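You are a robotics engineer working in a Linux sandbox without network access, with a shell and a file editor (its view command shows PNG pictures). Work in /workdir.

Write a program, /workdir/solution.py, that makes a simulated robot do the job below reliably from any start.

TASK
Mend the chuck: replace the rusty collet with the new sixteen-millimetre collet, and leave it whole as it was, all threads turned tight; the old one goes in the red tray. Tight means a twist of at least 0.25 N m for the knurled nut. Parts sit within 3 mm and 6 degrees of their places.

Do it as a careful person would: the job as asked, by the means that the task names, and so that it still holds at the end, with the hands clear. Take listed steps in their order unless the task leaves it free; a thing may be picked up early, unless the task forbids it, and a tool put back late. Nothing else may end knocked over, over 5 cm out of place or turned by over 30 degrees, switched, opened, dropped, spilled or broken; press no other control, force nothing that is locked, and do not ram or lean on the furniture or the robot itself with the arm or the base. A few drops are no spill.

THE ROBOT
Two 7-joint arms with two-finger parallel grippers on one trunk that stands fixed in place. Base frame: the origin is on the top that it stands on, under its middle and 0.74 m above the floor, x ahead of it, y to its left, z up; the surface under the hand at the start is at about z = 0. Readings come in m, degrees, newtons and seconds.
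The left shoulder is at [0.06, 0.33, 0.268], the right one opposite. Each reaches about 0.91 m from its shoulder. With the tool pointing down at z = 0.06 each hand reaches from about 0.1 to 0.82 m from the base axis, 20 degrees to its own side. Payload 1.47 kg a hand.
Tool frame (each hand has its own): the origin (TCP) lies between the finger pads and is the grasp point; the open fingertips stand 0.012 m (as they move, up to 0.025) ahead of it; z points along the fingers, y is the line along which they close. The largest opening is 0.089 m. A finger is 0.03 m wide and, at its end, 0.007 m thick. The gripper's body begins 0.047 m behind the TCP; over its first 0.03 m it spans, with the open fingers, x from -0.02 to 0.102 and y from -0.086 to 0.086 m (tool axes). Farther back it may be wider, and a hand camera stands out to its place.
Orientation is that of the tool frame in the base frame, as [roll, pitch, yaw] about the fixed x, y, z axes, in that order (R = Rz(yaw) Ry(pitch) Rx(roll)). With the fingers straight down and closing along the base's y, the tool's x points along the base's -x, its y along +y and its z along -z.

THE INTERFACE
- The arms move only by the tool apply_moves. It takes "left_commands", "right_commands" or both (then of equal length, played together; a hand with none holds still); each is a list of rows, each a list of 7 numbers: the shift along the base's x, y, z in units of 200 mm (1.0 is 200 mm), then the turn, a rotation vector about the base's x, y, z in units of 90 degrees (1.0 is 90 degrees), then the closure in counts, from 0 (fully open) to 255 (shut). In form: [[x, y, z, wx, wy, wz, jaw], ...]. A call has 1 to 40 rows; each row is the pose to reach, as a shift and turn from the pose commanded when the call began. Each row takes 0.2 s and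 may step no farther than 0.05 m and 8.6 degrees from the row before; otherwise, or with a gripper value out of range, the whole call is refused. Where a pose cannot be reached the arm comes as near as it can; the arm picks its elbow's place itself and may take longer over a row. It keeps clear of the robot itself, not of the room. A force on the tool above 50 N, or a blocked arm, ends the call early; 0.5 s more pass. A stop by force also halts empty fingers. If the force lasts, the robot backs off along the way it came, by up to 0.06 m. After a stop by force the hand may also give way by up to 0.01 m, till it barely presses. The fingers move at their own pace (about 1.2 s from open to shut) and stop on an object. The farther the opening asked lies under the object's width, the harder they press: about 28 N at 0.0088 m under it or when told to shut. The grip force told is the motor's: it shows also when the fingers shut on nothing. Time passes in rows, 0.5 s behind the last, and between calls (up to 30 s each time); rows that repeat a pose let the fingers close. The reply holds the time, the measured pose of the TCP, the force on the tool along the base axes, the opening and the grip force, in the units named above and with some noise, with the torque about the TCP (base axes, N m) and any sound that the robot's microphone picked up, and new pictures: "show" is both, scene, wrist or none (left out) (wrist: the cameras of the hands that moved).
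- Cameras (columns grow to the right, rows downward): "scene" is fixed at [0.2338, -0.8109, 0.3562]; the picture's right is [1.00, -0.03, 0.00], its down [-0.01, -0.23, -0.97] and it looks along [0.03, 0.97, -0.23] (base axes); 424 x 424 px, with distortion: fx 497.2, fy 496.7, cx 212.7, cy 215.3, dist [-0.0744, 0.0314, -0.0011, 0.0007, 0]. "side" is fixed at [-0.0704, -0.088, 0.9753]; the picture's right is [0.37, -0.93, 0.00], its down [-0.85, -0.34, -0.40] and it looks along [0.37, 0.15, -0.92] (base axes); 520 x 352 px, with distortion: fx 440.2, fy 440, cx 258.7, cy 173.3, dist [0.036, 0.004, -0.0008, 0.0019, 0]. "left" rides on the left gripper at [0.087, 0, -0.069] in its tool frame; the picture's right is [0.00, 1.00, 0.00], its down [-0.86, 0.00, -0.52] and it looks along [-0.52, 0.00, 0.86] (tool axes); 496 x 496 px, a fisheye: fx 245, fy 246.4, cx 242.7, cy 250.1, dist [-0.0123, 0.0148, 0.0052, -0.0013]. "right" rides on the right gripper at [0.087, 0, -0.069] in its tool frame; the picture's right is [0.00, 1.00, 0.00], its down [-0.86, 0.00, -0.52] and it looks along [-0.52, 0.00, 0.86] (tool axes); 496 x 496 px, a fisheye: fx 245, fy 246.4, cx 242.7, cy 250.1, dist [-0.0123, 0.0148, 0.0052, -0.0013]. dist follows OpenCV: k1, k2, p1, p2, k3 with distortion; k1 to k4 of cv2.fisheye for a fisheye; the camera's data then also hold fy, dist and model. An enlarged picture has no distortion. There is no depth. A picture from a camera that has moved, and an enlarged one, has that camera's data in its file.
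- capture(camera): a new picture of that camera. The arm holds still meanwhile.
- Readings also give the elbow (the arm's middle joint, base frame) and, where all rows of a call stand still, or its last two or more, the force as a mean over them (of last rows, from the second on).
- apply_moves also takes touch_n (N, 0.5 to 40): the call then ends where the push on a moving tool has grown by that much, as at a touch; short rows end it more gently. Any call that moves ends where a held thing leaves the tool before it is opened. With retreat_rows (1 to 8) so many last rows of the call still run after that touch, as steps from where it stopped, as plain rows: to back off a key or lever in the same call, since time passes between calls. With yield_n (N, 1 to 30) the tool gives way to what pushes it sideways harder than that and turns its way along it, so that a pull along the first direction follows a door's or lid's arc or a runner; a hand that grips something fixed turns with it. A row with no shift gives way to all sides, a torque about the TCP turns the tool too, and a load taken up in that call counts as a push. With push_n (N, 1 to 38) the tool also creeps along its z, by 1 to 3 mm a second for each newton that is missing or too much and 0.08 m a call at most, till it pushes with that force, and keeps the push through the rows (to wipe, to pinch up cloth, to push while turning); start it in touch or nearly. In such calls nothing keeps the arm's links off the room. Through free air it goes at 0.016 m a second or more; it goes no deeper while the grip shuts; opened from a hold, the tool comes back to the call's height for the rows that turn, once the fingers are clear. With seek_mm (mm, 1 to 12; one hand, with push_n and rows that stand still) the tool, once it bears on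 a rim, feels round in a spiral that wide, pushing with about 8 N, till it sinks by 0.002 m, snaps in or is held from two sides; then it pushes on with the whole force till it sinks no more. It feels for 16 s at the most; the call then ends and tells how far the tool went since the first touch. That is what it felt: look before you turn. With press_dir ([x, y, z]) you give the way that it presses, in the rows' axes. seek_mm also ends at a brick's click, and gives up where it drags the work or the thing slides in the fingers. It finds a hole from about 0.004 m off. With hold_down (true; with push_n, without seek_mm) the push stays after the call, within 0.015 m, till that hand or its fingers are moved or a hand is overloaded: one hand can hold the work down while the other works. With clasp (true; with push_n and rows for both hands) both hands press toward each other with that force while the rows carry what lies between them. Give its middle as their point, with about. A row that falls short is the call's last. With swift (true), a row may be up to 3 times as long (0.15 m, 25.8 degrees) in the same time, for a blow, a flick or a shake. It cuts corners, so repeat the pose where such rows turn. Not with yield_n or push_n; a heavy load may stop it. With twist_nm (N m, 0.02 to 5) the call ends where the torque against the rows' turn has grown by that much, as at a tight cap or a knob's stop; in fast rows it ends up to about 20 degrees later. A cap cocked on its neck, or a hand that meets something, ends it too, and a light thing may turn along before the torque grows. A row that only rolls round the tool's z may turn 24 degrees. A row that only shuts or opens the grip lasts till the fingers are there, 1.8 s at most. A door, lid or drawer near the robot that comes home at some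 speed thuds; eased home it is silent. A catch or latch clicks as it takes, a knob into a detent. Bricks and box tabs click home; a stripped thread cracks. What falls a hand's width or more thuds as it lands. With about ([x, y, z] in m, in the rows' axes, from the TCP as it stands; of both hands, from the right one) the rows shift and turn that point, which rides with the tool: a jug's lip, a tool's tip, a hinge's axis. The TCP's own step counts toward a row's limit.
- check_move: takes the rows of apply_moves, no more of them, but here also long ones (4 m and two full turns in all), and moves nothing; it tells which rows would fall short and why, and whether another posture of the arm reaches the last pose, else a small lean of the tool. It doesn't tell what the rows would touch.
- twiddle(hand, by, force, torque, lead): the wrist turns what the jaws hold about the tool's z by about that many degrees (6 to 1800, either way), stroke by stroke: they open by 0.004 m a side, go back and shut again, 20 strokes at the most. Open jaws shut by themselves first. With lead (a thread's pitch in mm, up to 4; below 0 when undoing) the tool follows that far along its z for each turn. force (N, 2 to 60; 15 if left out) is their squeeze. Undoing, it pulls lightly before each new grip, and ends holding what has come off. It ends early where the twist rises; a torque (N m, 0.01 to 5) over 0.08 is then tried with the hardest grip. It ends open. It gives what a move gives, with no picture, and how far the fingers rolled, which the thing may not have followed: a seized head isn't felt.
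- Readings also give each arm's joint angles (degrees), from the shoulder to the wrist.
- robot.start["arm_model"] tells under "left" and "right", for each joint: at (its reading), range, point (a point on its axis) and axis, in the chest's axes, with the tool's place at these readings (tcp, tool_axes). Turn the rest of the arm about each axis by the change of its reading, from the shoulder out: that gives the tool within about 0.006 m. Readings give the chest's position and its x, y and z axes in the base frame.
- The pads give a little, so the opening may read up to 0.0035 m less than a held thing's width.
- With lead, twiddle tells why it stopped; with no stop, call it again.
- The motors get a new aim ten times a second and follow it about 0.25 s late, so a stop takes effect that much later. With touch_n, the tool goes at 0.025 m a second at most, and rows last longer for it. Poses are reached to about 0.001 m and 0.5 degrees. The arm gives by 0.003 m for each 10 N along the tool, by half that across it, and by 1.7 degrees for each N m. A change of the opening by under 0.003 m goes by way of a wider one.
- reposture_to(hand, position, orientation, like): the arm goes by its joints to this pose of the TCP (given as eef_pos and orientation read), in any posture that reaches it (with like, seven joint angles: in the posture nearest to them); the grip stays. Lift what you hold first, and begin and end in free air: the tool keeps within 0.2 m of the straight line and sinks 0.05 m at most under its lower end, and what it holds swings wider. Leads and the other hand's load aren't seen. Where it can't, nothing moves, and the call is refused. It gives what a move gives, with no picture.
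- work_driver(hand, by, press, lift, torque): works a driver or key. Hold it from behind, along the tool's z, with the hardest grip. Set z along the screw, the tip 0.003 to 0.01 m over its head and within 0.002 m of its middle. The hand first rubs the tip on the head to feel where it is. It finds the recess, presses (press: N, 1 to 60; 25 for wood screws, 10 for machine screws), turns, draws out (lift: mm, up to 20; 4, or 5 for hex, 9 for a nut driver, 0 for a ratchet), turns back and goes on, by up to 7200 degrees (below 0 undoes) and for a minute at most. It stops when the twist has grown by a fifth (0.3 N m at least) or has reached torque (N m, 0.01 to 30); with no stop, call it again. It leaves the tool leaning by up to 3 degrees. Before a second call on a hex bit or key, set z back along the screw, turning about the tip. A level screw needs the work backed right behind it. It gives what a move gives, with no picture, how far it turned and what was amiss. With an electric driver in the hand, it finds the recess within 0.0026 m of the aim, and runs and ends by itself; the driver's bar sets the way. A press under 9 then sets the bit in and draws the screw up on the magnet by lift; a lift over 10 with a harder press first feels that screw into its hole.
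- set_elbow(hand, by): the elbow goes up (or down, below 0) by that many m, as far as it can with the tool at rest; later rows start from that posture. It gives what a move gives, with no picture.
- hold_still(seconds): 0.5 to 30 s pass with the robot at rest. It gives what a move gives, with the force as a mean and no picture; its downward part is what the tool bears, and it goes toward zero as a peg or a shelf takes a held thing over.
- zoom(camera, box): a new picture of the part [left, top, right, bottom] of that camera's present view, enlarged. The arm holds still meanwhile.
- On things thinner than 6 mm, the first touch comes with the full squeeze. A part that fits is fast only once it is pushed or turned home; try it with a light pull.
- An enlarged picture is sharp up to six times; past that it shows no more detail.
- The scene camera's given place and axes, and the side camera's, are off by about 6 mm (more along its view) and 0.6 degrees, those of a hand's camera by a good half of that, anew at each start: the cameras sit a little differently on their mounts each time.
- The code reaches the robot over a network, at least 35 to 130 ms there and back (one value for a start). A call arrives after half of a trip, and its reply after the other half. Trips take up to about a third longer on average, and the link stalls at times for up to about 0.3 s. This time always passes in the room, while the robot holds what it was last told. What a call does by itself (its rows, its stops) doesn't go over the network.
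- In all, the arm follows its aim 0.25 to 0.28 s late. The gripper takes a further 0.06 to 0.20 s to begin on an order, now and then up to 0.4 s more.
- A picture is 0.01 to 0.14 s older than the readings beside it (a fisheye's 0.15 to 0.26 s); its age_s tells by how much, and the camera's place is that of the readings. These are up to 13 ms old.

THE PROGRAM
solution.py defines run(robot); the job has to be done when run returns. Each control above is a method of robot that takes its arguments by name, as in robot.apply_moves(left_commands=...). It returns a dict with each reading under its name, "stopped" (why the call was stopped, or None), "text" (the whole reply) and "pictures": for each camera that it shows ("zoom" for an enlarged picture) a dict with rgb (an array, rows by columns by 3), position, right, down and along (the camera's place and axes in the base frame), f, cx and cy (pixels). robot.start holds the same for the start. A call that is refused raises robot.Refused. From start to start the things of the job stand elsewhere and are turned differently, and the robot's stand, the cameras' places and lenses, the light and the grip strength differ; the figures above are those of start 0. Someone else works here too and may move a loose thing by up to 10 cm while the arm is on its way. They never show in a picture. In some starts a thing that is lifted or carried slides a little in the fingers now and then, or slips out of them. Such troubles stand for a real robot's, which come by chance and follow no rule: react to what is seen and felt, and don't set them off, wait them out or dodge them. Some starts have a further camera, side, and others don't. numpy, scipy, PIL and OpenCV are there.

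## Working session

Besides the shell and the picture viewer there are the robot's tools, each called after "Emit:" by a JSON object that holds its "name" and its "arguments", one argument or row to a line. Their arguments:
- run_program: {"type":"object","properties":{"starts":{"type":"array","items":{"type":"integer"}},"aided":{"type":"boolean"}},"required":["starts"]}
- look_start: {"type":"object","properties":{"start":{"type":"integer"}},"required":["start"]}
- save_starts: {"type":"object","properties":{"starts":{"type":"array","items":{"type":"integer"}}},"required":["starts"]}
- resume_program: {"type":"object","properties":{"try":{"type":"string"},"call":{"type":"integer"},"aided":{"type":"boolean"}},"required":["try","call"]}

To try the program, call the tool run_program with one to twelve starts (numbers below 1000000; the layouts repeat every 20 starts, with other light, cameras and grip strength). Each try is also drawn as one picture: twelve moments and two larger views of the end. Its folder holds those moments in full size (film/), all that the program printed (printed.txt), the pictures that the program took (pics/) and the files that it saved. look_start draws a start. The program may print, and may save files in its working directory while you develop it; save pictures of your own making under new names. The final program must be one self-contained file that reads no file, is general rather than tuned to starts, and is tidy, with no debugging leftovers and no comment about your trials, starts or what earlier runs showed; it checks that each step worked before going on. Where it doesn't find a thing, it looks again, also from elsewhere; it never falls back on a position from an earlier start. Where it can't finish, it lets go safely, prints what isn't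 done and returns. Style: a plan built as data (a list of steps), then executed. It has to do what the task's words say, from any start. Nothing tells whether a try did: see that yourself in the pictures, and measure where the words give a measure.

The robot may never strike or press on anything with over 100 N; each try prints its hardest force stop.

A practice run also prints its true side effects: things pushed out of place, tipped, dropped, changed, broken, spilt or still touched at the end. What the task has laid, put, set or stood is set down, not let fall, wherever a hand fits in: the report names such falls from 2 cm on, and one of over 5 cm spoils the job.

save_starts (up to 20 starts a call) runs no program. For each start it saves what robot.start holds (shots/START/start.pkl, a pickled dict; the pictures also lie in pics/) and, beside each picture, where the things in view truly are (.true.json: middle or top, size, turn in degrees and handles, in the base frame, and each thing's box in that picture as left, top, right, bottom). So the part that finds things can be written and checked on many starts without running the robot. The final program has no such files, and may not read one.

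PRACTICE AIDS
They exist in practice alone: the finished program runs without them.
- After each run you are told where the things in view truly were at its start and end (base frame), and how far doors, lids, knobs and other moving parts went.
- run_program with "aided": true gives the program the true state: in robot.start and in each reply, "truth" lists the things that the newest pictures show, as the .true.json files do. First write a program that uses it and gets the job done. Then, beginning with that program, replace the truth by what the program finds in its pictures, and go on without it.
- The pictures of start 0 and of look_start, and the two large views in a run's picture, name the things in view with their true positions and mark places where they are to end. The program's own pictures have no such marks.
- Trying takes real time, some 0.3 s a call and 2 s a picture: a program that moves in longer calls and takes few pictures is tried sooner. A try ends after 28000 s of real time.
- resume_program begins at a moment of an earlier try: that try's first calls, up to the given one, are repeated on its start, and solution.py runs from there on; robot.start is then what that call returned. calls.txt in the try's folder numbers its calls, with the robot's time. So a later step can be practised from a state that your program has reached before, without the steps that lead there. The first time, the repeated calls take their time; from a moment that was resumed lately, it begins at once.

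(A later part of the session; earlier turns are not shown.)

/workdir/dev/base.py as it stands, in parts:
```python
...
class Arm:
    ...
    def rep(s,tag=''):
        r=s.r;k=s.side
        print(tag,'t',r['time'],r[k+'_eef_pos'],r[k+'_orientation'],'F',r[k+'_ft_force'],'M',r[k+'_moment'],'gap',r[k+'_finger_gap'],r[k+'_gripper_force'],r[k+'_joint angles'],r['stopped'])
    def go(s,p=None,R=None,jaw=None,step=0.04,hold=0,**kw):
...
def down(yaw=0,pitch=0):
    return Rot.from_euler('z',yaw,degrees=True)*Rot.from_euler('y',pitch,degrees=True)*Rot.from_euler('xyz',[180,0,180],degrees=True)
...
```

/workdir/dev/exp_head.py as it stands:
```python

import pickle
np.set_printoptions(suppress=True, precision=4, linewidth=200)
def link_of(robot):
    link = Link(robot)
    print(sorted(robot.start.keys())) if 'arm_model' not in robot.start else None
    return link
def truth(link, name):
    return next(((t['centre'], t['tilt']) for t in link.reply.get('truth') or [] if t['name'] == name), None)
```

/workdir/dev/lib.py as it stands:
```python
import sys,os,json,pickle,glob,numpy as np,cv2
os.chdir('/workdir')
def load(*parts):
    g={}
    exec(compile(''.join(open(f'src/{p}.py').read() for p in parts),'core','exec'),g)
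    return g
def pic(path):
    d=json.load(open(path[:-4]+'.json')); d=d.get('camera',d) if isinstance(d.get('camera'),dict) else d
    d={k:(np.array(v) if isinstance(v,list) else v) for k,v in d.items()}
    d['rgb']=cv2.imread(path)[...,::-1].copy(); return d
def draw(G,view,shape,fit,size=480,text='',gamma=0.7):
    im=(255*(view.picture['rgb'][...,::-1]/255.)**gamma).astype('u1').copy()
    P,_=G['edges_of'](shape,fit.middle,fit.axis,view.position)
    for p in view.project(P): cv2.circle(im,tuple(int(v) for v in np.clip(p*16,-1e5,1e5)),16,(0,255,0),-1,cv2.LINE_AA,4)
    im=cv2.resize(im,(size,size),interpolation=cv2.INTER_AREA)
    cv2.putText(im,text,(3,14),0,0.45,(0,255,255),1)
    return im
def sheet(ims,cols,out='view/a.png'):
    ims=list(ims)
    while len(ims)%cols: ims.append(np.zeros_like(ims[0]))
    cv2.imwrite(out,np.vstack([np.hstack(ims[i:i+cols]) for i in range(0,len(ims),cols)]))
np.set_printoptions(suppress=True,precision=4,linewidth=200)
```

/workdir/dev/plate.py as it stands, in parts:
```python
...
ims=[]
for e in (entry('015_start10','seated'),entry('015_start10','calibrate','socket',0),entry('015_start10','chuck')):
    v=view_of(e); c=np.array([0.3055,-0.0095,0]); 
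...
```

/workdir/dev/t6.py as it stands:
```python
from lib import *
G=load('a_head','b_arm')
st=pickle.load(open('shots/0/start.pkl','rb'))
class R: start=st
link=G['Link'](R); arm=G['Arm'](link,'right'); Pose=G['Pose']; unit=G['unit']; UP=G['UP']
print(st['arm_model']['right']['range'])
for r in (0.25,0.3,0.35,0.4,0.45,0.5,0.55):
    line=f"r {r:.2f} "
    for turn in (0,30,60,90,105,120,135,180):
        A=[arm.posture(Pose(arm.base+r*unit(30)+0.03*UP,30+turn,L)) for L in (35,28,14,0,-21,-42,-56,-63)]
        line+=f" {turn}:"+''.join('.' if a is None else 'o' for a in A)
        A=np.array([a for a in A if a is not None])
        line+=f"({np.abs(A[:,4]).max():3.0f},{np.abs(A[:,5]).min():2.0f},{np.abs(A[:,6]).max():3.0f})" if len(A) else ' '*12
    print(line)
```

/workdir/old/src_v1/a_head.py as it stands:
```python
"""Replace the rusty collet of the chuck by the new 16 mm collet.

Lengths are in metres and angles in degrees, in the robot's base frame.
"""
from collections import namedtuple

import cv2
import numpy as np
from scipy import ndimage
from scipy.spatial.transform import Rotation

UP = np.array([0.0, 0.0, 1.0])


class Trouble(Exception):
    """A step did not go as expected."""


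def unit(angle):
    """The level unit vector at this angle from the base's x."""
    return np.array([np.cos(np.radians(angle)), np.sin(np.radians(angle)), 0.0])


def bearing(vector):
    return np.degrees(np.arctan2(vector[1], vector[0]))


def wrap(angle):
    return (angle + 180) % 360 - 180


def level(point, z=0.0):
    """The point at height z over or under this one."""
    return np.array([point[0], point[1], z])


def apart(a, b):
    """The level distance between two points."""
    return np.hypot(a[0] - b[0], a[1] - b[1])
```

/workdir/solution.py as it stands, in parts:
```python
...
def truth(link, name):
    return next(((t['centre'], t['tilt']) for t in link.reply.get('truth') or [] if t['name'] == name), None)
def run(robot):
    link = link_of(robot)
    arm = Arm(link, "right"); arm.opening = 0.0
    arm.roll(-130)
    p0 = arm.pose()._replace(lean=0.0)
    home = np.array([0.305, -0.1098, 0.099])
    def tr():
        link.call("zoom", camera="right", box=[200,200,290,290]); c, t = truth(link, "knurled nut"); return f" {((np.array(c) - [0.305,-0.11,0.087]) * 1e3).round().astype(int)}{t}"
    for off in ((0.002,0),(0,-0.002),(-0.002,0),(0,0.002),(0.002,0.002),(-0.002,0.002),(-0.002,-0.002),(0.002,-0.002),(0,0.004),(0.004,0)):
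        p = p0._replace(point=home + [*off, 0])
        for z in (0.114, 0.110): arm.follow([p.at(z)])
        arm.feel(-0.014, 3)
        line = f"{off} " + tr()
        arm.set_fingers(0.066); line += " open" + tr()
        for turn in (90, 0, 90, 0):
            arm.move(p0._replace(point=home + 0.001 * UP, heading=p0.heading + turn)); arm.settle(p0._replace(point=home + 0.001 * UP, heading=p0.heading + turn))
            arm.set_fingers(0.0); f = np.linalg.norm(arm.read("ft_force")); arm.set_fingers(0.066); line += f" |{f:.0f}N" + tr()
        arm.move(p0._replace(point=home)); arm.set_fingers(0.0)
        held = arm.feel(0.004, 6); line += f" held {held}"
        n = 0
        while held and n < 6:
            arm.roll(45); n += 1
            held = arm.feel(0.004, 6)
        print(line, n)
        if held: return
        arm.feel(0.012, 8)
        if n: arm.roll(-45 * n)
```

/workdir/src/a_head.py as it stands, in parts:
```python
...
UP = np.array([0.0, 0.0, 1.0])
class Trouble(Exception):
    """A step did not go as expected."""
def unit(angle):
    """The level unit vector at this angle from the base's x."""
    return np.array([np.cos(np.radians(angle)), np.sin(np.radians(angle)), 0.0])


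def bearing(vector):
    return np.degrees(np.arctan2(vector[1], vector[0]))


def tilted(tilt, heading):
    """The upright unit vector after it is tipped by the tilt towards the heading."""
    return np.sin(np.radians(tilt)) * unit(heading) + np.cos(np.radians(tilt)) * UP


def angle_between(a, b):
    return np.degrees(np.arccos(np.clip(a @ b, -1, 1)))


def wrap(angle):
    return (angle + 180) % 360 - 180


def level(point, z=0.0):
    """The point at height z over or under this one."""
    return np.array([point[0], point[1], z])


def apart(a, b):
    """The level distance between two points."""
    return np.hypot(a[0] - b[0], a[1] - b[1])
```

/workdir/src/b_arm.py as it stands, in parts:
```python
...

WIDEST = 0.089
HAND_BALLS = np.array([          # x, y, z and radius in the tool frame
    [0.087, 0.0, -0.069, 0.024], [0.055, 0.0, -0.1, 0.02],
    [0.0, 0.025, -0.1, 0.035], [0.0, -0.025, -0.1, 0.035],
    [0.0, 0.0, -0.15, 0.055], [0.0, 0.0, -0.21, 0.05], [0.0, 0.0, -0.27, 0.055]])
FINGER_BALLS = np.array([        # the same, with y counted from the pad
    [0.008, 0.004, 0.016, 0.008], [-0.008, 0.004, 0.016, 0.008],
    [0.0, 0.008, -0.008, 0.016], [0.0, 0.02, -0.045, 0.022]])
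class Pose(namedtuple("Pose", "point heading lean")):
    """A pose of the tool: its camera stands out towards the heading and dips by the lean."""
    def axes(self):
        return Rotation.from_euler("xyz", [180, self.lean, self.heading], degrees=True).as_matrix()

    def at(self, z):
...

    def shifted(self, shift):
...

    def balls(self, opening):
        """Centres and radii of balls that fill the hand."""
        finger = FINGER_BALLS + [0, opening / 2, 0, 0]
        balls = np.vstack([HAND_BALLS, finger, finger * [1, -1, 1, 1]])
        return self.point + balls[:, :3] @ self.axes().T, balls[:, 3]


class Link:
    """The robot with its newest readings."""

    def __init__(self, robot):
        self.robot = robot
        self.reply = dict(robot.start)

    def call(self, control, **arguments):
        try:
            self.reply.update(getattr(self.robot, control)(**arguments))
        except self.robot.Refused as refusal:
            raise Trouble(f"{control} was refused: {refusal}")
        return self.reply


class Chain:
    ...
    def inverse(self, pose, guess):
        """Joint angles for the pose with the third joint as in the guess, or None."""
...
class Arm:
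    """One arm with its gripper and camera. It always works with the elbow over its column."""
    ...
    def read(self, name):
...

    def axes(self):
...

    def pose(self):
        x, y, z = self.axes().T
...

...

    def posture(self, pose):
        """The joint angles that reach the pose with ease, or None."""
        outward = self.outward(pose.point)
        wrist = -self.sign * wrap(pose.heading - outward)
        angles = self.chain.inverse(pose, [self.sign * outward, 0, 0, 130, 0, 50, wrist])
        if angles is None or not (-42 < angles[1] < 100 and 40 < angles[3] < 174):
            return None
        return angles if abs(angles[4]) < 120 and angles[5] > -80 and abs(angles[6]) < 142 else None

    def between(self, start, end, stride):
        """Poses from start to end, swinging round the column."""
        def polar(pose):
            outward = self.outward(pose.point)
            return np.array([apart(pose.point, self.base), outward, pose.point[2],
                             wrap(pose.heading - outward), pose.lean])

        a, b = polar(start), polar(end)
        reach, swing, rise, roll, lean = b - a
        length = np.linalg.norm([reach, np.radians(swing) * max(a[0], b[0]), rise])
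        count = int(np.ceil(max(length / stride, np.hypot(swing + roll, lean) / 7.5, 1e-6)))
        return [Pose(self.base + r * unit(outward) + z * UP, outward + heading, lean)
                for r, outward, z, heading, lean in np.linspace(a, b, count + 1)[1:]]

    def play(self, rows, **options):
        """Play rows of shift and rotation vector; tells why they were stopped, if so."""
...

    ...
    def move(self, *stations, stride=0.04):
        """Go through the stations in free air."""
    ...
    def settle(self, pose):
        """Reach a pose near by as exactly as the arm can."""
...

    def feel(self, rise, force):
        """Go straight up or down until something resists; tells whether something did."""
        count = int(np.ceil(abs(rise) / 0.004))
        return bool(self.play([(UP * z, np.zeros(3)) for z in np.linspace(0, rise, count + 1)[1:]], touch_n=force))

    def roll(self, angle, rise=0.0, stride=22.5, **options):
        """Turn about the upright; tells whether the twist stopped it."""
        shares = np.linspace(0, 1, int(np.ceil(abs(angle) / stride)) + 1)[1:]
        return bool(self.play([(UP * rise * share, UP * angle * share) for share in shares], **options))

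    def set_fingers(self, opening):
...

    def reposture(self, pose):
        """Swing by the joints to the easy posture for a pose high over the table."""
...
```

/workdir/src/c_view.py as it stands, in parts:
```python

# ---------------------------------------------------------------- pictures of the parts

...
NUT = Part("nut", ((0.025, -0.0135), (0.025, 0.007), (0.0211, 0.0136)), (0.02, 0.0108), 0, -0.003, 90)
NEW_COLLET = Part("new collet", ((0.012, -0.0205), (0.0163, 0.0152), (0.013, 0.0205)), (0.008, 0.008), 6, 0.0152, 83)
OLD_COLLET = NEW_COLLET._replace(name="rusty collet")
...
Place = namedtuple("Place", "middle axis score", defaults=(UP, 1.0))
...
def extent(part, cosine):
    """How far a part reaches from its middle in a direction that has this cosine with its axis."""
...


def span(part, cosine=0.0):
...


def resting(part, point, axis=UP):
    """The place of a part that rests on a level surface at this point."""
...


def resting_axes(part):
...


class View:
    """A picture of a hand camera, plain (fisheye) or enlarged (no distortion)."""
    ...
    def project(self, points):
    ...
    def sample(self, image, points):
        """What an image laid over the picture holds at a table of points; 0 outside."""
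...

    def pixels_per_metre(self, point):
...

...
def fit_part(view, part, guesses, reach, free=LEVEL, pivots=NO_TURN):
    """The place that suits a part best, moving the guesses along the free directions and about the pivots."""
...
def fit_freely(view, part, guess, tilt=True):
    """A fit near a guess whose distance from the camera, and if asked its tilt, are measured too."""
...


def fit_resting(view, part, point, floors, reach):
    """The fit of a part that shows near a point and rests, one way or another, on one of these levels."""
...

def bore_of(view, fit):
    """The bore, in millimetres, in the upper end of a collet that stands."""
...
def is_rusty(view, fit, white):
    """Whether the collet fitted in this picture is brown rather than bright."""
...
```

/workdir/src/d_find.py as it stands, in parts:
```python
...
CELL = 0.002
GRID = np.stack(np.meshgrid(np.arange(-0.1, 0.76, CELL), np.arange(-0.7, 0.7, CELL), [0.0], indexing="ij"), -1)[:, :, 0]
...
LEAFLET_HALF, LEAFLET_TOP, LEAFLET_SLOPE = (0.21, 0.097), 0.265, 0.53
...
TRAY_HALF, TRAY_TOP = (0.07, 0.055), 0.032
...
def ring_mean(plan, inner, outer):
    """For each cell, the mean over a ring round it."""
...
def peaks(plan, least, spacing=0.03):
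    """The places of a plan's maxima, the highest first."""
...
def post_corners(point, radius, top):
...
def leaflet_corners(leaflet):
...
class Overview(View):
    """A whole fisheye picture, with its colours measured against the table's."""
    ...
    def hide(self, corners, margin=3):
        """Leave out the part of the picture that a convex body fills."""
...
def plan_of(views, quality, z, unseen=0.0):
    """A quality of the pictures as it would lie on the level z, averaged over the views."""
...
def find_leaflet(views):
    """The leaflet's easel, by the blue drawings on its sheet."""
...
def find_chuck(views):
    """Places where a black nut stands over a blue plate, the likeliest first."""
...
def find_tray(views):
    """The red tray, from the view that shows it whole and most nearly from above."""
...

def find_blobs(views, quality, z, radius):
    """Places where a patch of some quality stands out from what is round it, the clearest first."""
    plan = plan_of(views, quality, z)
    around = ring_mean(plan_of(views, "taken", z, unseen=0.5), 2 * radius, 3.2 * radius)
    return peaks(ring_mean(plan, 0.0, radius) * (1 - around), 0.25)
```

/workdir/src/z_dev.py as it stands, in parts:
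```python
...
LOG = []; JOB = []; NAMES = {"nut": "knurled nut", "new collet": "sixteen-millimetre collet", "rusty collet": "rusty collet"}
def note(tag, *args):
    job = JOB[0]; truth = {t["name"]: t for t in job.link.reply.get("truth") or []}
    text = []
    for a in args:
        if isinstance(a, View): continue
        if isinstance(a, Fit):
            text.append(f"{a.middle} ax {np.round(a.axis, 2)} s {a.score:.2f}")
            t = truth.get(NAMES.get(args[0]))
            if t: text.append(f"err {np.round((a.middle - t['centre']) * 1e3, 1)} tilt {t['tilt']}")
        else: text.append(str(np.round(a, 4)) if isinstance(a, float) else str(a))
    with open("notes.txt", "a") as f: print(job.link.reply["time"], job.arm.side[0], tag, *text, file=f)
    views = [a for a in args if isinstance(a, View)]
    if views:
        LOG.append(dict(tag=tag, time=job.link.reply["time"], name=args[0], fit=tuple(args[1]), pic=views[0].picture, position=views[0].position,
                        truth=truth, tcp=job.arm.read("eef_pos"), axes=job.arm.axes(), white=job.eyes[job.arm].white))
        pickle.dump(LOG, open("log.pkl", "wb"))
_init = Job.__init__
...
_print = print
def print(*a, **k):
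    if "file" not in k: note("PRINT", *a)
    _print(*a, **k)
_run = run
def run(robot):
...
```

```bash
cd /workdir; cat > dev/e1.py <<'E'
def run(robot):
    link = link_of(robot)
    arm = Arm(link, "left")
    arm.play([(UP * z, np.zeros(3)) for z in (0.04, 0.08)])
    for r, turn in ((0.35, 90), (0.35, 70), (0.35, -105), (0.28, 90), (0.43, -75), (0.5, 0), (0.45, 15)):
        p = Pose(arm.base + r * unit(-3) + 0.09 * UP, -3 + turn, 0.0)
        arm.reposture(Pose(arm.base + 0.33 * unit(-3) + 0.4 * UP, -3, 0.0))
        arm.move(p.at(0.3), p)
        line = f"{r} {turn}"
        for lean in (28, -63, 28):
            try: arm.move(p._replace(lean=lean))
            except Trouble as t: line += " X" + str(t)[-40:]
            line += f" | {arm.pose().lean:.0f} {arm.read('joint angles').round().astype(int)}"
        print(line)
        arm.move(p, p.at(0.3))
E
cat src/a_head.py src/b_arm.py dev/exp_head.py dev/e1.py > solution.py
```

```text
(no output)
```

Emit:
{"name": "run_program", "arguments": {
  "starts": [4],
  "aided": true
}}

```text
start 4: the program ran to its end; ended at 127 s after 43 calls; force stops 0; side effects: none; picture: runs/023_start4/film.png
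truly, at the start (base frame, m): sixteen-millimetre collet middle [0.197, -0.4, 0.021], turned 55.0 degrees; knurled nut middle [0.305, -0.11, 0.083], turned -90.0 degrees; rusty collet middle [0.305, -0.11, 0.072], turned -90.0 degrees; red tray top [0.198, 0.15, 0.004], turned -104.0 degrees; collet leaflet middle [0.566, -0.047, 0.133], turned -91.0 degrees; four-millimetre collet middle [0.417, -0.218, 0.029], turned -90.0 degrees; ten-millimetre collet middle [0.417, -0.272, 0.029], turned -73.0 degrees; scrap tray middle [0.198, 0.15, 0.016], turned -104.0 degrees; collet block middle [0.413, -0.272, 0.01], turned -90.0 degrees
truly, at the end (base frame, m): sixteen-millimetre collet middle [0.197, -0.4, 0.021], turned 55.0 degrees; knurled nut middle [0.305, -0.11, 0.083], turned -90.0 degrees; rusty collet middle [0.305, -0.11, 0.072], turned -90.0 degrees; red tray top [0.198, 0.15, 0.004], turned -104.0 degrees; collet leaflet middle [0.566, -0.047, 0.133], turned -91.0 degrees
0.35 90 | 28 [-17  -3   6 147  37  49  48] | -63 [ -2  23  37 133 -59  89 162] | 28 [-17  -3   6 147  37  50  48]
0.35 70 | 28 [-15   2   5 140  28  57  38] | -63 [-10  13  46 147 -72  78 159] | 28 [-15   2   5 140  28  57  38]
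0.35 -105 | 28 [ 21  -7  -5 152 -44  43 -57] | -63 [   6   28  -33  122   50   95 -164] | 28 [ 23  -7  -7 152 -45  43 -56]
0.28 90 | 28 [-13 -15  -1 160  36  50  46] | -63 [-69 -29 110 148 -26  63 142] | 28 [ -9 -16  -5 160  34  50  48]
0.43 -75 | 28 [ 24  14 -10 125 -27  57 -46] | -63 [ -13   21  -11  130   69   75 -152] | 28 [ 22  14  -8 125 -28  58 -45]
0.5 0 | 28 [ 3 37  1 86  0 84  0] | -63 [  3  33   1 153   0 -69   0] | 28 [ 4 38 -1 86  0 84  0]
0.45 15 | 28 [ -2  28   2 102   5  78  10] | -63 [  12    4   -2  155 -152   44  169] | 28 [  2  27  -3 103   7  78   8]
```

```bash
cd /workdir; python3 - <<'E'
p='src/b_arm.py'; s=open(p).read()
a=s.index('    def posture(self'); b=s.index('    def between(')
s=s[:a]+'''    def posture(self, pose):
        """The joint angles that reach the pose with ease, or None."""
        outward = self.outward(pose.point)
        wrist = -self.sign * wrap(pose.heading - outward)
        flat = max(-pose.lean, 0) / 60         # a flat hand needs the elbow's help and more of the wrist
        elbow = 35 * flat * np.sin(np.radians(wrist))
        angles = self.chain.inverse(pose, [self.sign * outward - elbow, 0, elbow, 130, 0, 50, wrist])
        if angles is None or not (-42 < angles[1] < 100 and 40 < angles[3] < 174):
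            return None
        return angles if abs(angles[4]) < 100 and angles[5] > -80 and abs(angles[6]) < 142 + 24 * flat else None

    def balls(self, pose, opening):
        """Centres and radii of balls that fill the hand and, roughly, the forearm."""
        finger = FINGER_BALLS + [0, opening / 2, 0, 0]
        balls = np.vstack([finger, finger * [1, -1, 1, 1], HAND_BALLS])
        centres = pose.point + balls[:, :3] @ pose.axes().T
        forearm = np.linspace(centres[-1], level(self.base, 0.56), 6)[1:4]
        return np.vstack([centres, forearm]), np.r_[balls[:, 3], [0.05] * 3]

'''+s[b:]
a=s.index('    def balls(self, opening)'); b=s.index('class Link')
s=s[:a]+'''    def backed(self):
        """The pose from which the hand looks at a grip and goes in for it."""
        return self.shifted(BACK_OFF * tilted(self.lean / 2, self.heading))


'''+s[b:]
s=s.replace('WIDEST = 0.089\n','WIDEST, BACK_OFF = 0.089, 0.045\n')
a=s.index('    def feel('); b=s.index('    def roll(')
s=s[:a]+'''    def feel(self, shift, force):
        """Go straight and slowly until something resists; tells whether something did."""
        shares = np.linspace(0, 1, int(np.linalg.norm(shift) / 0.004) + 2)[1:]
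        return bool(self.play([(shift * share, np.zeros(3)) for share in shares], touch_n=force))

'''+s[b:]
open(p,'w').write(s)
E
sed -i 's/(0,30,60,90,105,120,135,180)/(0,30,60,75,90,105,120,-90)/' dev/t6.py; cd dev; python3 t6.py | tail -7
```

```text
r 0.25  0:oooo....(  0,22,  0) 30:oooo....( 13,22, 30) 60:oooo.o..( 73,22,154) 75:oooooo..( 60,22,156) 90:ooooo...( 47,22,134) 105:ooooo...( 59,22,142) 120:oo.oo...( 74,22,150) -90:ooooo...( 47,22,134)
r 0.30  0:oooo....(  0,22,  0) 30:ooooo...( 88, 7,109) 60:oooooo..( 79,21,153) 75:oooooo..( 64,22,155) 90:oooooo..( 53,22,158) 105:ooooo...( 61,22,142) 120:ooooo...( 76,18,150) -90:oooooo..( 53,22,157)
r 0.35  0:ooooo...(  0,12,  0) 30:ooooo...( 81, 8,103) 60:ooooooo.( 86,23,163) 75:ooooooo.( 73,24,163) 90:oooooo..( 56,24,155) 105:ooooo...( 61,24,141) 120:ooooo...( 76,20,149) -90:oooooo..( 56,24,155)
r 0.40  0:oooooo..(  0, 9,  0) 30:ooooo...( 73,10, 96) 60:oooooooo( 91,25,164) 75:oooooooo( 79,27,164) 90:oooooooo( 69,27,165) 105:oooooo..( 59,27,157) 120:ooooo...( 74,22,148) -90:oooooooo( 69,27,165)
r 0.45  0:ooooooo.(  0, 5,  0) 30:ooooo...( 64,12, 88) 60:oooooooo( 94,28,159) 75:oooooooo( 82,30,159) 90:oooooooo( 73,30,161) 105:oooooooo( 64,30,163) 120:ooooo.oo( 71,24,165) -90:oooooooo( 73,30,161)
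r 0.50  0:oooooooo(  0, 0,  0) 30:ooooo...( 55,14, 80) 60:oooooooo( 96,31,154) 75:oooooooo( 86,34,154) 90:oooooooo( 77,34,155) 105:oooooooo( 68,33,157) 120:oooooooo( 67,28,158) -90:oooooooo( 77,34,155)
r 0.55  0:oooooooo(  0, 4,  0) 30:ooooo...( 47,17, 72) 60:oooooooo( 99,34,149) 75:oooooooo( 89,39,148) 90:oooooooo( 81,39,149) 105:oooooooo( 73,37,149) 120:oooooooo( 67,32,151) -90:oooooooo( 81,40,149)
```

```bash
cd /workdir; cat > src/e_bench.py <<'E'

# ---------------------------------------------------------------- what stands in the way

NUT_HOME, NUT_LOOSE, COLLET_HOME = 0.083, 0.087, 0.0715         # heights of their middles on the chuck
SOCKET_RIM, COLLET_TOP, NUT_TOP = 0.0755, 0.092, 0.101
PLATE_RADIUS, PLATE_TOP, TRAY_FLOOR, CLUTTER_TOP = 0.078, 0.01, 0.004, 0.05
FLANGE_POST, SPINDLE_RADIUS = (0.042, 0.042), 0.026             # a post is a radius and a top
MAST_POSTS = (((0.0, 0.0), 0.045, 0.1), ((0.05, 0.0), 0.035, 0.11), ((-0.01, 0.0), 0.03, 1.0))
OWN_COLUMN, OTHER_COLUMN = (0.068, 0.35), (0.11, 0.7)


def prism_distance(aside, above):
    """The distance from an upright prism, given how far a point is beside it and over it."""
    return np.hypot(np.maximum(aside, 0), np.maximum(above, 0)) + np.minimum(np.maximum(aside, above), 0)


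def beside_box(points, placed, half):
    along, across = ((points - placed.point) @ unit(placed.yaw + turn) for turn in (0, 90))
    return prism_distance(np.abs(along) - half[0], np.abs(across) - half[1])


def signed_distance(taken):
    return CELL * (ndimage.distance_transform_edt(~taken) - ndimage.distance_transform_edt(taken))


def cells_near(point, radius):
    return np.linalg.norm(GRID - level(point), axis=-1) < radius


def read_plan(plan, points):
    return ndimage.map_coordinates(plan, ((points - GRID[0, 0])[:, :2] / CELL).T, order=1, mode="nearest")


class Bench:
    """Where the things on the table were last seen."""

    def __init__(self, arms):
        self.arms = arms
        self.chuck = self.leaflet = self.tray = None
        self.taken = np.full(GRID.shape[:2], 0.5, np.float32)    # 0 bare table, 1 not, 0.5 never seen
        self.clutter = np.ones(GRID.shape[:2])                   # distance from things of unknown shape

    def on_chuck(self, point):
        return apart(point, self.chuck) < SPINDLE_RADIUS and point[2] > 0.06

    def in_tray(self, point):
        return beside_box(point, self.tray, TRAY_HALF) < -0.004 and point[2] < TRAY_TOP

    def floor(self, points):
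        """The highest of the levels under some points."""
        if (apart(points.T, self.chuck) < PLATE_RADIUS + 0.008).any():
            return PLATE_TOP
        return TRAY_FLOOR if (beside_box(points, self.tray, TRAY_HALF) < 0).any() else 0.0

    def remember(self, view):
        """Note where a picture shows bare table, and hide the big known things in it."""
        for point, radius, top in [*MAST_POSTS, *((arm.base, *OWN_COLUMN) for arm in self.arms)]:
            view.hide(post_corners(point, radius, min(top, 0.3)))
        if self.leaflet:
            view.hide(leaflet_corners(self.leaflet), 5)
        seen = view.sample(view.open, GRID + 0.02 * UP) > 0.99
        self.taken[seen] = view.sample(view.taken, GRID + 0.02 * UP)[seen]

    def mind_clutter(self, except_at):
        """Count what is not bare table as low clutter, but for the known things and the part at a point."""
        taken = cv2.morphologyEx(np.uint8(self.taken > 0.6), cv2.MORPH_OPEN, np.ones((5, 5))) > 0
        taken &= ~cells_near(self.chuck, 0.09) & ~cells_near(except_at, 0.038)
        self.clutter = signed_distance(taken & (beside_box(GRID, self.tray, TRAY_HALF) > 0.02))

    def clearance(self, arm, centres, radii, spindle_top):
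        """How far some balls on an arm stay from the things of known shape, and from the clutter."""
        posts = [*MAST_POSTS, (self.chuck, *FLANGE_POST), (self.chuck, SPINDLE_RADIUS, spindle_top),
                 *((other.base, *(OWN_COLUMN if other is arm else OTHER_COLUMN)) for other in self.arms)]
        heights = centres[:, 2]
        distances = [prism_distance(apart(centres.T, point) - radius, heights - top) for point, radius, top in posts]
        walls = np.abs(beside_box(centres, self.tray, TRAY_HALF) + 0.002) - 0.002
        distances.append(prism_distance(walls, heights - TRAY_TOP))
        if self.leaflet:
            depth = (centres - self.leaflet.point) @ unit(self.leaflet.yaw + 90) + LEAFLET_HALF[1]
            before = (LEAFLET_SLOPE * heights - depth) / np.hypot(1, LEAFLET_SLOPE)
            whole = prism_distance(beside_box(centres, self.leaflet, LEAFLET_HALF), heights - LEAFLET_TOP)
            distances.append(np.maximum(whole, before) - 0.008)
        clutter = prism_distance(read_plan(self.clutter, centres), heights - CLUTTER_TOP)
        return (np.min(distances, axis=0) - radii).min(), (clutter - radii).min()

    def bare_spots(self):
        """Points with bare table all round, the roomy ones near the chuck first."""
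        points = GRID[::10, ::10].reshape(-1, 3)
        room = np.minimum.reduce([
            np.minimum(read_plan(signed_distance(ndimage.median_filter(self.taken, 7) > 0.4), points), 0.085),
            apart(points.T, self.chuck) - PLATE_RADIUS,
            beside_box(points, self.tray, TRAY_HALF),
            beside_box(points, self.leaflet, LEAFLET_HALF) if self.leaflet else np.ones(len(points))])
        order = np.argsort(0.25 * apart(points.T, self.chuck) - room)
        return points[order[room[order] > 0.05]]


# ---------------------------------------------------------------- how to hold a part

FINGER_TIP, FINGER_HALF, PAD = 0.0245, 0.015, 0.0153     # ahead of and beside the TCP
LEANS = range(-63, 36, 7)
TIPPING_LEANS = (28, -63)


class Hold(namedtuple("Hold", "part offset slant")):
    """How a part sits between the fingers: its middle and its axis in the tool frame."""

    @classmethod
    def on(cls, part, axis, pose):
        """The hold on a part's waist; the pads turn its axis along them or across them."""
        slant = pose.axes().T @ axis
        slant = slant * ([0, 1, 0] if abs(slant[1]) > 0.7 else [1, 0, 1])
        slant /= np.linalg.norm(slant)
        return cls(part, np.array([0, 0, PAD]) - part.waist * slant * [1, 0, 1], slant)

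    def gap(self):
        return span(self.part, self.slant[1])

    def opening(self):
        return self.gap() + 0.018

    def place(self, pose):
        return Place(pose.point + pose.axes() @ self.offset, pose.axes() @ self.slant)

    def pose(self, like, middle):
        """The pose, turned like another, that has the part's middle at a point."""
        return like._replace(point=middle - like.axes() @ self.offset)

    def kept_over(self, floor, like, middle):
        """This hold, shifted if need be so that the fingertips stay over a floor."""
        up = like.axes()[2]
        tips = self.pose(like, middle).point[2] - FINGER_TIP * abs(up[2]) - FINGER_HALF * abs(up[0])
        return self._replace(offset=self.offset - max(floor + 0.0012 - tips, 0) * up)


# One way of holding a part at a place, with the level that the fingertips must stay over.
Stance = namedtuple("Stance", "merit pose hold place floor")
Move = namedtuple("Move", "merit arm grip goal")


class Planner:
    """Chooses arms, grips and places to set a part down."""

    def __init__(self, bench):
        self.bench = bench
        self.failed = []         # poses of grips that did not take

    def room(self, arm, pose, opening, spindle_top=NUT_TOP):
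        """A measure of the free room round a grip and its way in, or None if there is none."""
        firm, clutter = self.bench.clearance(arm, *arm.balls(pose, opening), spindle_top)
        firm_back, clutter_back = self.bench.clearance(arm, *arm.balls(pose.backed(), WIDEST), spindle_top)
        if firm < -0.003 or firm_back < 0.004:
            return None
        return min(firm, firm_back, 0.02) + min(clutter, clutter_back, 0.015)

    def reaches(self, arm, pose):
        return arm.posture(pose) is not None and arm.posture(pose.backed()) is not None

    def stances(self, arm, part, place, slant=None):
        """The ways of holding a part at a place that keep clear of things, the best first."""
        middle, axis = place.middle, place.axis
        outward, reach, on_chuck = arm.outward(middle), apart(middle, arm.base), self.bench.on_chuck(middle)
        support = SOCKET_RIM if on_chuck and part.slits else middle[2] - extent(part, -axis[2])
        headings = outward + np.arange(-135, 136, 15) if abs(axis[2]) > 0.9 else bearing(axis) + np.arange(0, 360, 90)
        stances = []
        for heading, lean in product(headings, LEANS if reach < 0.7 else ()):
            pose = Pose(middle, heading, lean)
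            plain, across = Hold.on(part, axis, pose), pose.axes()[:, 1]
            if 0.45 < abs(axis @ across) < 0.95 or (slant is not None and angle_between(plain.slant, slant) > 4):
                continue
            floor = max(support, self.bench.floor(middle + np.outer((-0.5, 0.5), across) * plain.opening()))
            hold = plain.kept_over(floor, pose, middle)
            pose = hold.pose(pose, middle)
            room = self.room(arm, pose, hold.opening(), 0.0 if on_chuck else NUT_TOP)
            if room is not None:
                strain = (4e-5 * abs(wrap(heading - outward)) + 4e-4 * abs(lean) + 0.1 * max(reach - 0.5, 0)
                          + 0.5 * np.linalg.norm(hold.offset - plain.offset) + 0.006 * abs(hold.slant[1]))
                doubt = sum(0.02 for old in self.failed if apart(old.point, pose.point) < 0.025
                            and abs(wrap(2 * (old.heading - heading))) < 50)
                stances.append(Stance(room - strain - doubt, pose, hold, place, floor))
        return sorted(stances, key=lambda stance: -stance.merit)

    def best_stance(self, arm, part, places, slant=None):
        stances = [stance for place in places for stance in self.stances(arm, part, place, slant)]
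        stances.sort(key=lambda stance: -stance.merit)
        return next((stance for stance in stances if self.reaches(arm, stance.pose)), None)

    def best_move(self, arm, part, start, goals):
        """The best grip from which one arm can set a part down at one of the goals, or None."""
        grips = self.stances(arm, part, start)
        puts = [stance for goal in goals for stance in self.stances(arm, part, goal)] if grips else []
        pairs = [(grip, put) for grip, put in product(grips, puts) if grip.hold.slant @ put.hold.slant > 0.9975]
        reached = {}
        for pair in sorted(pairs, key=lambda pair: -pair[0].merit - pair[1].merit):
            for stance in pair:
                if id(stance) not in reached:
                    reached[id(stance)] = self.reaches(arm, stance.pose)
            if all(reached[id(stance)] for stance in pair):
                grip, put = pair
                hold = grip.hold.kept_over(put.floor, put.pose, put.place.middle)
                grip = grip._replace(hold=hold, pose=hold.pose(grip.pose, start.middle))
                return Move((grip.merit + put.merit) / 2, arm, grip, put.place)
        return None

    def spare_places(self, arm, part, axes):
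        """A few places on bare table that are easy for an arm."""
        points = []
        for point in self.bench.bare_spots():
            if (apart(point, arm.base) < 0.54 and all(apart(point, other.base) > 0.26 for other in self.bench.arms)
                    and all(apart(point, other) > 0.05 for other in points)):
                points.append(point)
        return [resting(part, point, axis) for point in points[:3] for axis in axes]

    def tipping_place(self):
        """A point on bare table, and a heading, where some arm has room to tip a part over."""
        options = []
        for rank, point in enumerate(self.bench.bare_spots()[:150]):
            for arm, turn in product(self.bench.arms, (-90, -70, 70, 90)):
                if 0.39 < apart(point, arm.base) < 0.58:
                    poses = [Pose(level(point, 0.03), arm.outward(point) + turn, lean) for lean in TIPPING_LEANS]
                    rooms = [self.room(arm, pose, 0.07) for pose in poses]
                    if None not in rooms:
                        options.append((min(rooms) - 5e-5 * rank, arm, poses))
        for _, arm, poses in sorted(options, key=lambda option: -option[0]):
            if all(self.reaches(arm, pose) for pose in poses):
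                return level(poses[0].point), poses[0].heading
        raise Trouble("there is no room to turn a part over")

    def next_move(self, part, start, goals, arm_at_work):
        """The move to a goal or, if that is awkward, a move over the table that leads towards one."""
        def best(ends, bonus):
            moves = filter(None, (self.best_move(arm, part, start, ends) for arm in self.bench.arms if ends))
            return [move._replace(merit=move.merit + bonus + 0.004 * (move.arm is arm_at_work)) for move in moves]

        tilt = angle_between(start.axis, UP)
        moves = best([goal for goal in goals if abs(angle_between(goal.axis, UP) - tilt) < 40], 0.03)
        if not any(move.merit > 0.04 for move in moves):
            point, heading = self.tipping_place()
            lying = [resting(part, point, tilted(part.lying, heading + turn)) for turn in (0, 180)]
            upright, inverted = [resting(part, point)], [resting(part, point, -UP)]
            nearer, same = ([], upright) if tilt < 40 else (upright, lying) if tilt < 140 else (lying, inverted)
            moves += best(nearer, 0.025) + best(same, 0.0)
        if not moves:
            raise Trouble(f"no hand gets at the {part.name}")
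        return max(moves, key=lambda move: move.merit)
E
cat > src/f_job.py <<'E'


# ---------------------------------------------------------------- the job

PITCH, STROKE, TIGHT = 0.0015, 270, 0.38     # of the thread; one turn of the wrist; N m aimed for
LIFT = 0.04                                  # of a held part, from and over its place
GOOD_FIT = 0.42
NUT_HOLD = Hold.on(NUT, UP, Pose(None, 0, 0))


class Eye:
    """The camera on one hand."""

    def __init__(self, arm):
        self.arm = arm
        self.lens = View(arm.link.reply["pictures"][arm.side])
        self.lens_from = arm.read("eef_pos"), arm.axes()
        self.error = np.zeros(3)     # of its mounting, in the tool frame
        self.chuck = None            # where the chuck is by this arm's readings
        self.white = None            # the table's colour

    def overview(self):
        arm = self.arm
        picture = arm.link.call("capture", camera=arm.side)["pictures"][arm.side]
        view = Overview(picture, arm.axes() @ self.error, self.white)
        self.white = view.white
        for side in (-1, 1):
            finger = [(x, side * (arm.gap() / 2 + y), z) for x in (-0.016, 0.016)
                      for y, z in ((0, 0.025), (0.012, 0.025), (0, -0.04), (0.03, -0.04))]
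            view.hide(arm.read("eef_pos") + np.array(finger) @ arm.axes().T)
        return view

    def close_up(self, point, size=0.1):
        """An enlarged picture of a square this wide round a point."""
        arm, (origin, axes) = self.arm, self.lens_from
        point = origin + axes @ arm.axes().T @ (point - arm.read("eef_pos"))
        side = len(self.lens.tone)
        half = np.clip(self.lens.pixels_per_metre(point) * size / 2, side / 12, side / 3)
        middle = np.clip(self.lens.project(point), half, side - 1 - half)
        box = [int(v) for v in (*(middle - half), *(middle + half))]
        return View(arm.link.call("zoom", camera=arm.side, box=box)["pictures"]["zoom"], arm.axes() @ self.error)

    def is_part(self, view, part, fit):
        """Whether a fit is good and, for a collet, of the right colour and bore."""
        if fit.score < GOOD_FIT or part is NUT:
            return fit.score >= GOOD_FIT
        return (is_rusty(view, fit, self.white) == (part is OLD_COLLET)
                and (abs(fit.axis[2]) < 0.8 or bore_of(view, fit) == 16))


class Job:
    """The steps of the repair and the checks on them."""

    def __init__(self, robot):
        self.link = Link(robot)
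        self.arms = self.right, self.left = Arm(self.link, "right"), Arm(self.link, "left")
        self.eyes = {arm: Eye(arm) for arm in self.arms}
        self.bench = Bench(self.arms)
        self.planner = Planner(self.bench)
        self.arm = self.right        # the one at work
        self.hold = None             # on the part in its fingers
        self.seen = {}               # where each part was last seen or left

    @property
    def eye(self):
        return self.eyes[self.arm]

    def at_chuck(self, height):
        return Place(level(self.bench.chuck, height))

    # ------------------------------------------------------------ getting about

    def lookout(self, arm, outward):
        return Pose(arm.base + 0.33 * unit(outward) + 0.42 * UP, outward, 0.0)

    def travel(self, goal, arm=None):
        """Go to a pose over the table by the lowest way that is clear."""
        arm = arm or self.arm
        start, hold = arm.pose(), self.hold if arm is self.arm else None
        spindle_top = NUT_TOP if not hold else COLLET_TOP if hold.part is NUT else SOCKET_RIM
        if not hold:
            arm.opening = WIDEST
        for height in (0.0, 0.115, 0.15, 0.18, 0.22, 0.28, 0.35)[int(apart(start.point, goal.point) > 0.04):]:
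            stations = start.at(max(start.point[2], height)), goal.at(max(goal.point[2], height))
            way = arm.between(*stations, 0.02)
            balls = [arm.balls(pose, hold.gap() if hold else WIDEST) for pose in way]
            balls += [([hold.place(pose).middle], [0.022]) for pose in way if hold]
            if min(self.bench.clearance(arm, *map(np.concatenate, zip(*balls)), spindle_top)) > 0.003:
                break
        arm.move(*stations, goal, stride=0.025 if hold else 0.04)

    def take_over(self, arm, points):
        """Let an arm work at these points, with the other one parked out of its way."""
        def distance(pose):
            return min(apart(pose.point, point) for point in points)

        other = self.left if arm is self.right else self.right
        if other.pose().point[2] < 0.4 or distance(other.pose()) < 0.22:
            inward = other.outward(self.bench.chuck)
            parks = [self.lookout(other, inward - other.sign * turn) for turn in range(20, 91, 5)]
            self.travel(next((park for park in parks if distance(park) > 0.24), parks[-1]), other)
        self.arm = arm
        if self.eye.chuck is not None:
            self.bench.chuck = self.eye.chuck

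    def turning_arm(self):
        """Put an arm to work that can turn the nut through whole strokes."""
        point = level(self.bench.chuck, NUT_TOP)
        for arm in sorted(self.arms, key=lambda arm: (apart(point, arm.base) > 0.48, arm is not self.arm)):
            if all(self.planner.reaches(arm, Pose(point, arm.outward(point) + way * STROKE / 2, 0)) for way in (-1, 1)):
                self.take_over(arm, [point])
                return arm
        raise Trouble("no hand can turn the nut")

    # ------------------------------------------------------------ looking

    def recognise(self, part, point, reach):
        """The place of a part if the working hand's camera shows it near a point, else None."""
        view = self.eye.close_up(point, 0.06 + 2 * reach)
        if self.bench.on_chuck(point):
            home = self.at_chuck(NUT_HOME if part is NUT else COLLET_HOME).middle
            axes = [UP, -UP] + [tilted(tilt, heading) for tilt in (15, 35, 85) for heading in range(0, 360, 45)]
            guesses = [Place(home + rise * UP, axis) for rise in (0, 0.006, 0.013, 0.021) for axis in axes]
            fit = fit_freely(view, part, fit_part(view, part, guesses, 0.01))
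        else:
            floors = {self.bench.floor(point[None]), 0.0}
            fit = fit_resting(view, part, point, floors, reach)
            if 0.25 < fit.score < 0.65:
                propped = fit_freely(view, part, fit_freely(view, part, fit))
                fit = propped if propped.score > fit.score + 0.15 else fit
        note("see", part.name, fit, view, point, reach)
        if not self.eye.is_part(view, part, fit):
            return None
        self.seen[part] = fit.middle
        return fit

    def look_on_chuck(self, part):
        """The place of a part if it is on the chuck, else None."""
        arm, middle = self.arm, self.at_chuck(NUT_HOME).middle
        if apart(arm.pose().point, middle) < 0.01 and abs(arm.pose().lean) < 2:
            heading = arm.pose().heading
        else:
            heading = self.turning_arm().outward(middle)
        self.travel(Pose(level(self.bench.chuck, 0.147), heading, 0))
        return self.recognise(part, middle, 0.018)

    def look_round(self, part):
        """The place of a loose part if it shows from where the working hand is, else None."""
        view, bench, near = self.eye.overview(), self.bench, self.seen.get(part)
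        bench.tray = find_tray([view]) or bench.tray
        bench.remember(view)
        view.hide(post_corners(bench.chuck, 0.03, NUT_TOP))
        view.taken *= 1 - cv2.dilate(np.maximum(view.blue, view.red), np.ones((7, 7)))
        quality = {NUT: "black", OLD_COLLET: "rust", NEW_COLLET: "taken"}[part]
        points = find_blobs([view], quality, 0.018, span(part) / 2, bench.chuck if near is None else near)[:5]
        if near is not None:
            points = [near] + points + [bench.chuck + 0.065 * unit(angle) for angle in range(0, 360, 40)]
        return next(filter(None, (self.recognise(part, level(point, 0.018), 0.024) for point in points)), None)

    def find(self, part):
        """The place of a part, looked for on the chuck if it may be there and then all over the table."""
        near = self.seen.get(part, self.bench.chuck)
        place = part in self.seen and apart(near, self.bench.chuck) < 0.07 and self.look_on_chuck(part)
        for arm in sorted(self.arms, key=lambda arm: apart(near, arm.base) - 0.15 * (arm is self.arm)):
            inward = arm.outward(self.bench.chuck) * arm.sign
            for outward in (np.clip(arm.outward(near) * arm.sign, inward - 50, inward + 10), inward - 50, inward + 10):
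                if not place:
                    pose = self.lookout(arm, outward * arm.sign)
                    self.take_over(arm, [pose.point])
                    self.travel(pose)
                    place = self.look_round(part)
        if not place:
            raise Trouble(f"the {part.name} is nowhere to be seen")
        return place

    def look_in_hand(self):
        """Measure how the held part sits now, for it may have slid or swung between the pads."""
        hold, axes, tcp = self.hold, self.arm.axes(), self.arm.read("eef_pos")
        part, (middle, axis, _) = hold.part, hold.place(self.arm.pose())
        view, waist = self.eye.close_up(middle, 0.09), middle + part.waist * axis
        swung = Rotation.from_rotvec(np.outer(range(-90, 91, 6), axes[:, 1]), degrees=True).apply(axis)
        guesses = [Place(waist - part.waist * axis, axis) for axis in swung]
        fit = fit_part(view, part, guesses, 0.012, axes.T[::2], axes.T[1:2])
        note("in hand", part.name, fit, view, middle, axis)
        if fit.score > GOOD_FIT:
            self.hold = Hold(part, axes.T @ (fit.middle - tcp), axes.T @ fit.axis)

    def tray_has_moved(self):
        tray = find_tray([self.eye.overview()])
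        note("tray", self.bench.tray, tray)
        if tray and apart(tray.point, self.bench.tray.point) > 0.025:
            self.bench.tray = tray
            return True
        return False

    # ------------------------------------------------------------ holding

    def holds(self):
        return self.hold and abs(self.arm.gap() - self.hold.gap()) < 0.004

    def close(self, hold):
        gap = self.arm.set_fingers(0.0)
        note("gap", gap, self.arm.read("gripper_force"), self.arm.read("ft_force"))
        if abs(gap - hold.gap()) > 0.004:
            raise Trouble(f"the fingers closed to {gap:.3f} m, not on the {hold.part.name}")

    def reach_for(self, pose, hold):
        """Bring the fingers round a part, giving up at an early touch."""
        arm = self.arm
        arm.opening = hold.opening()
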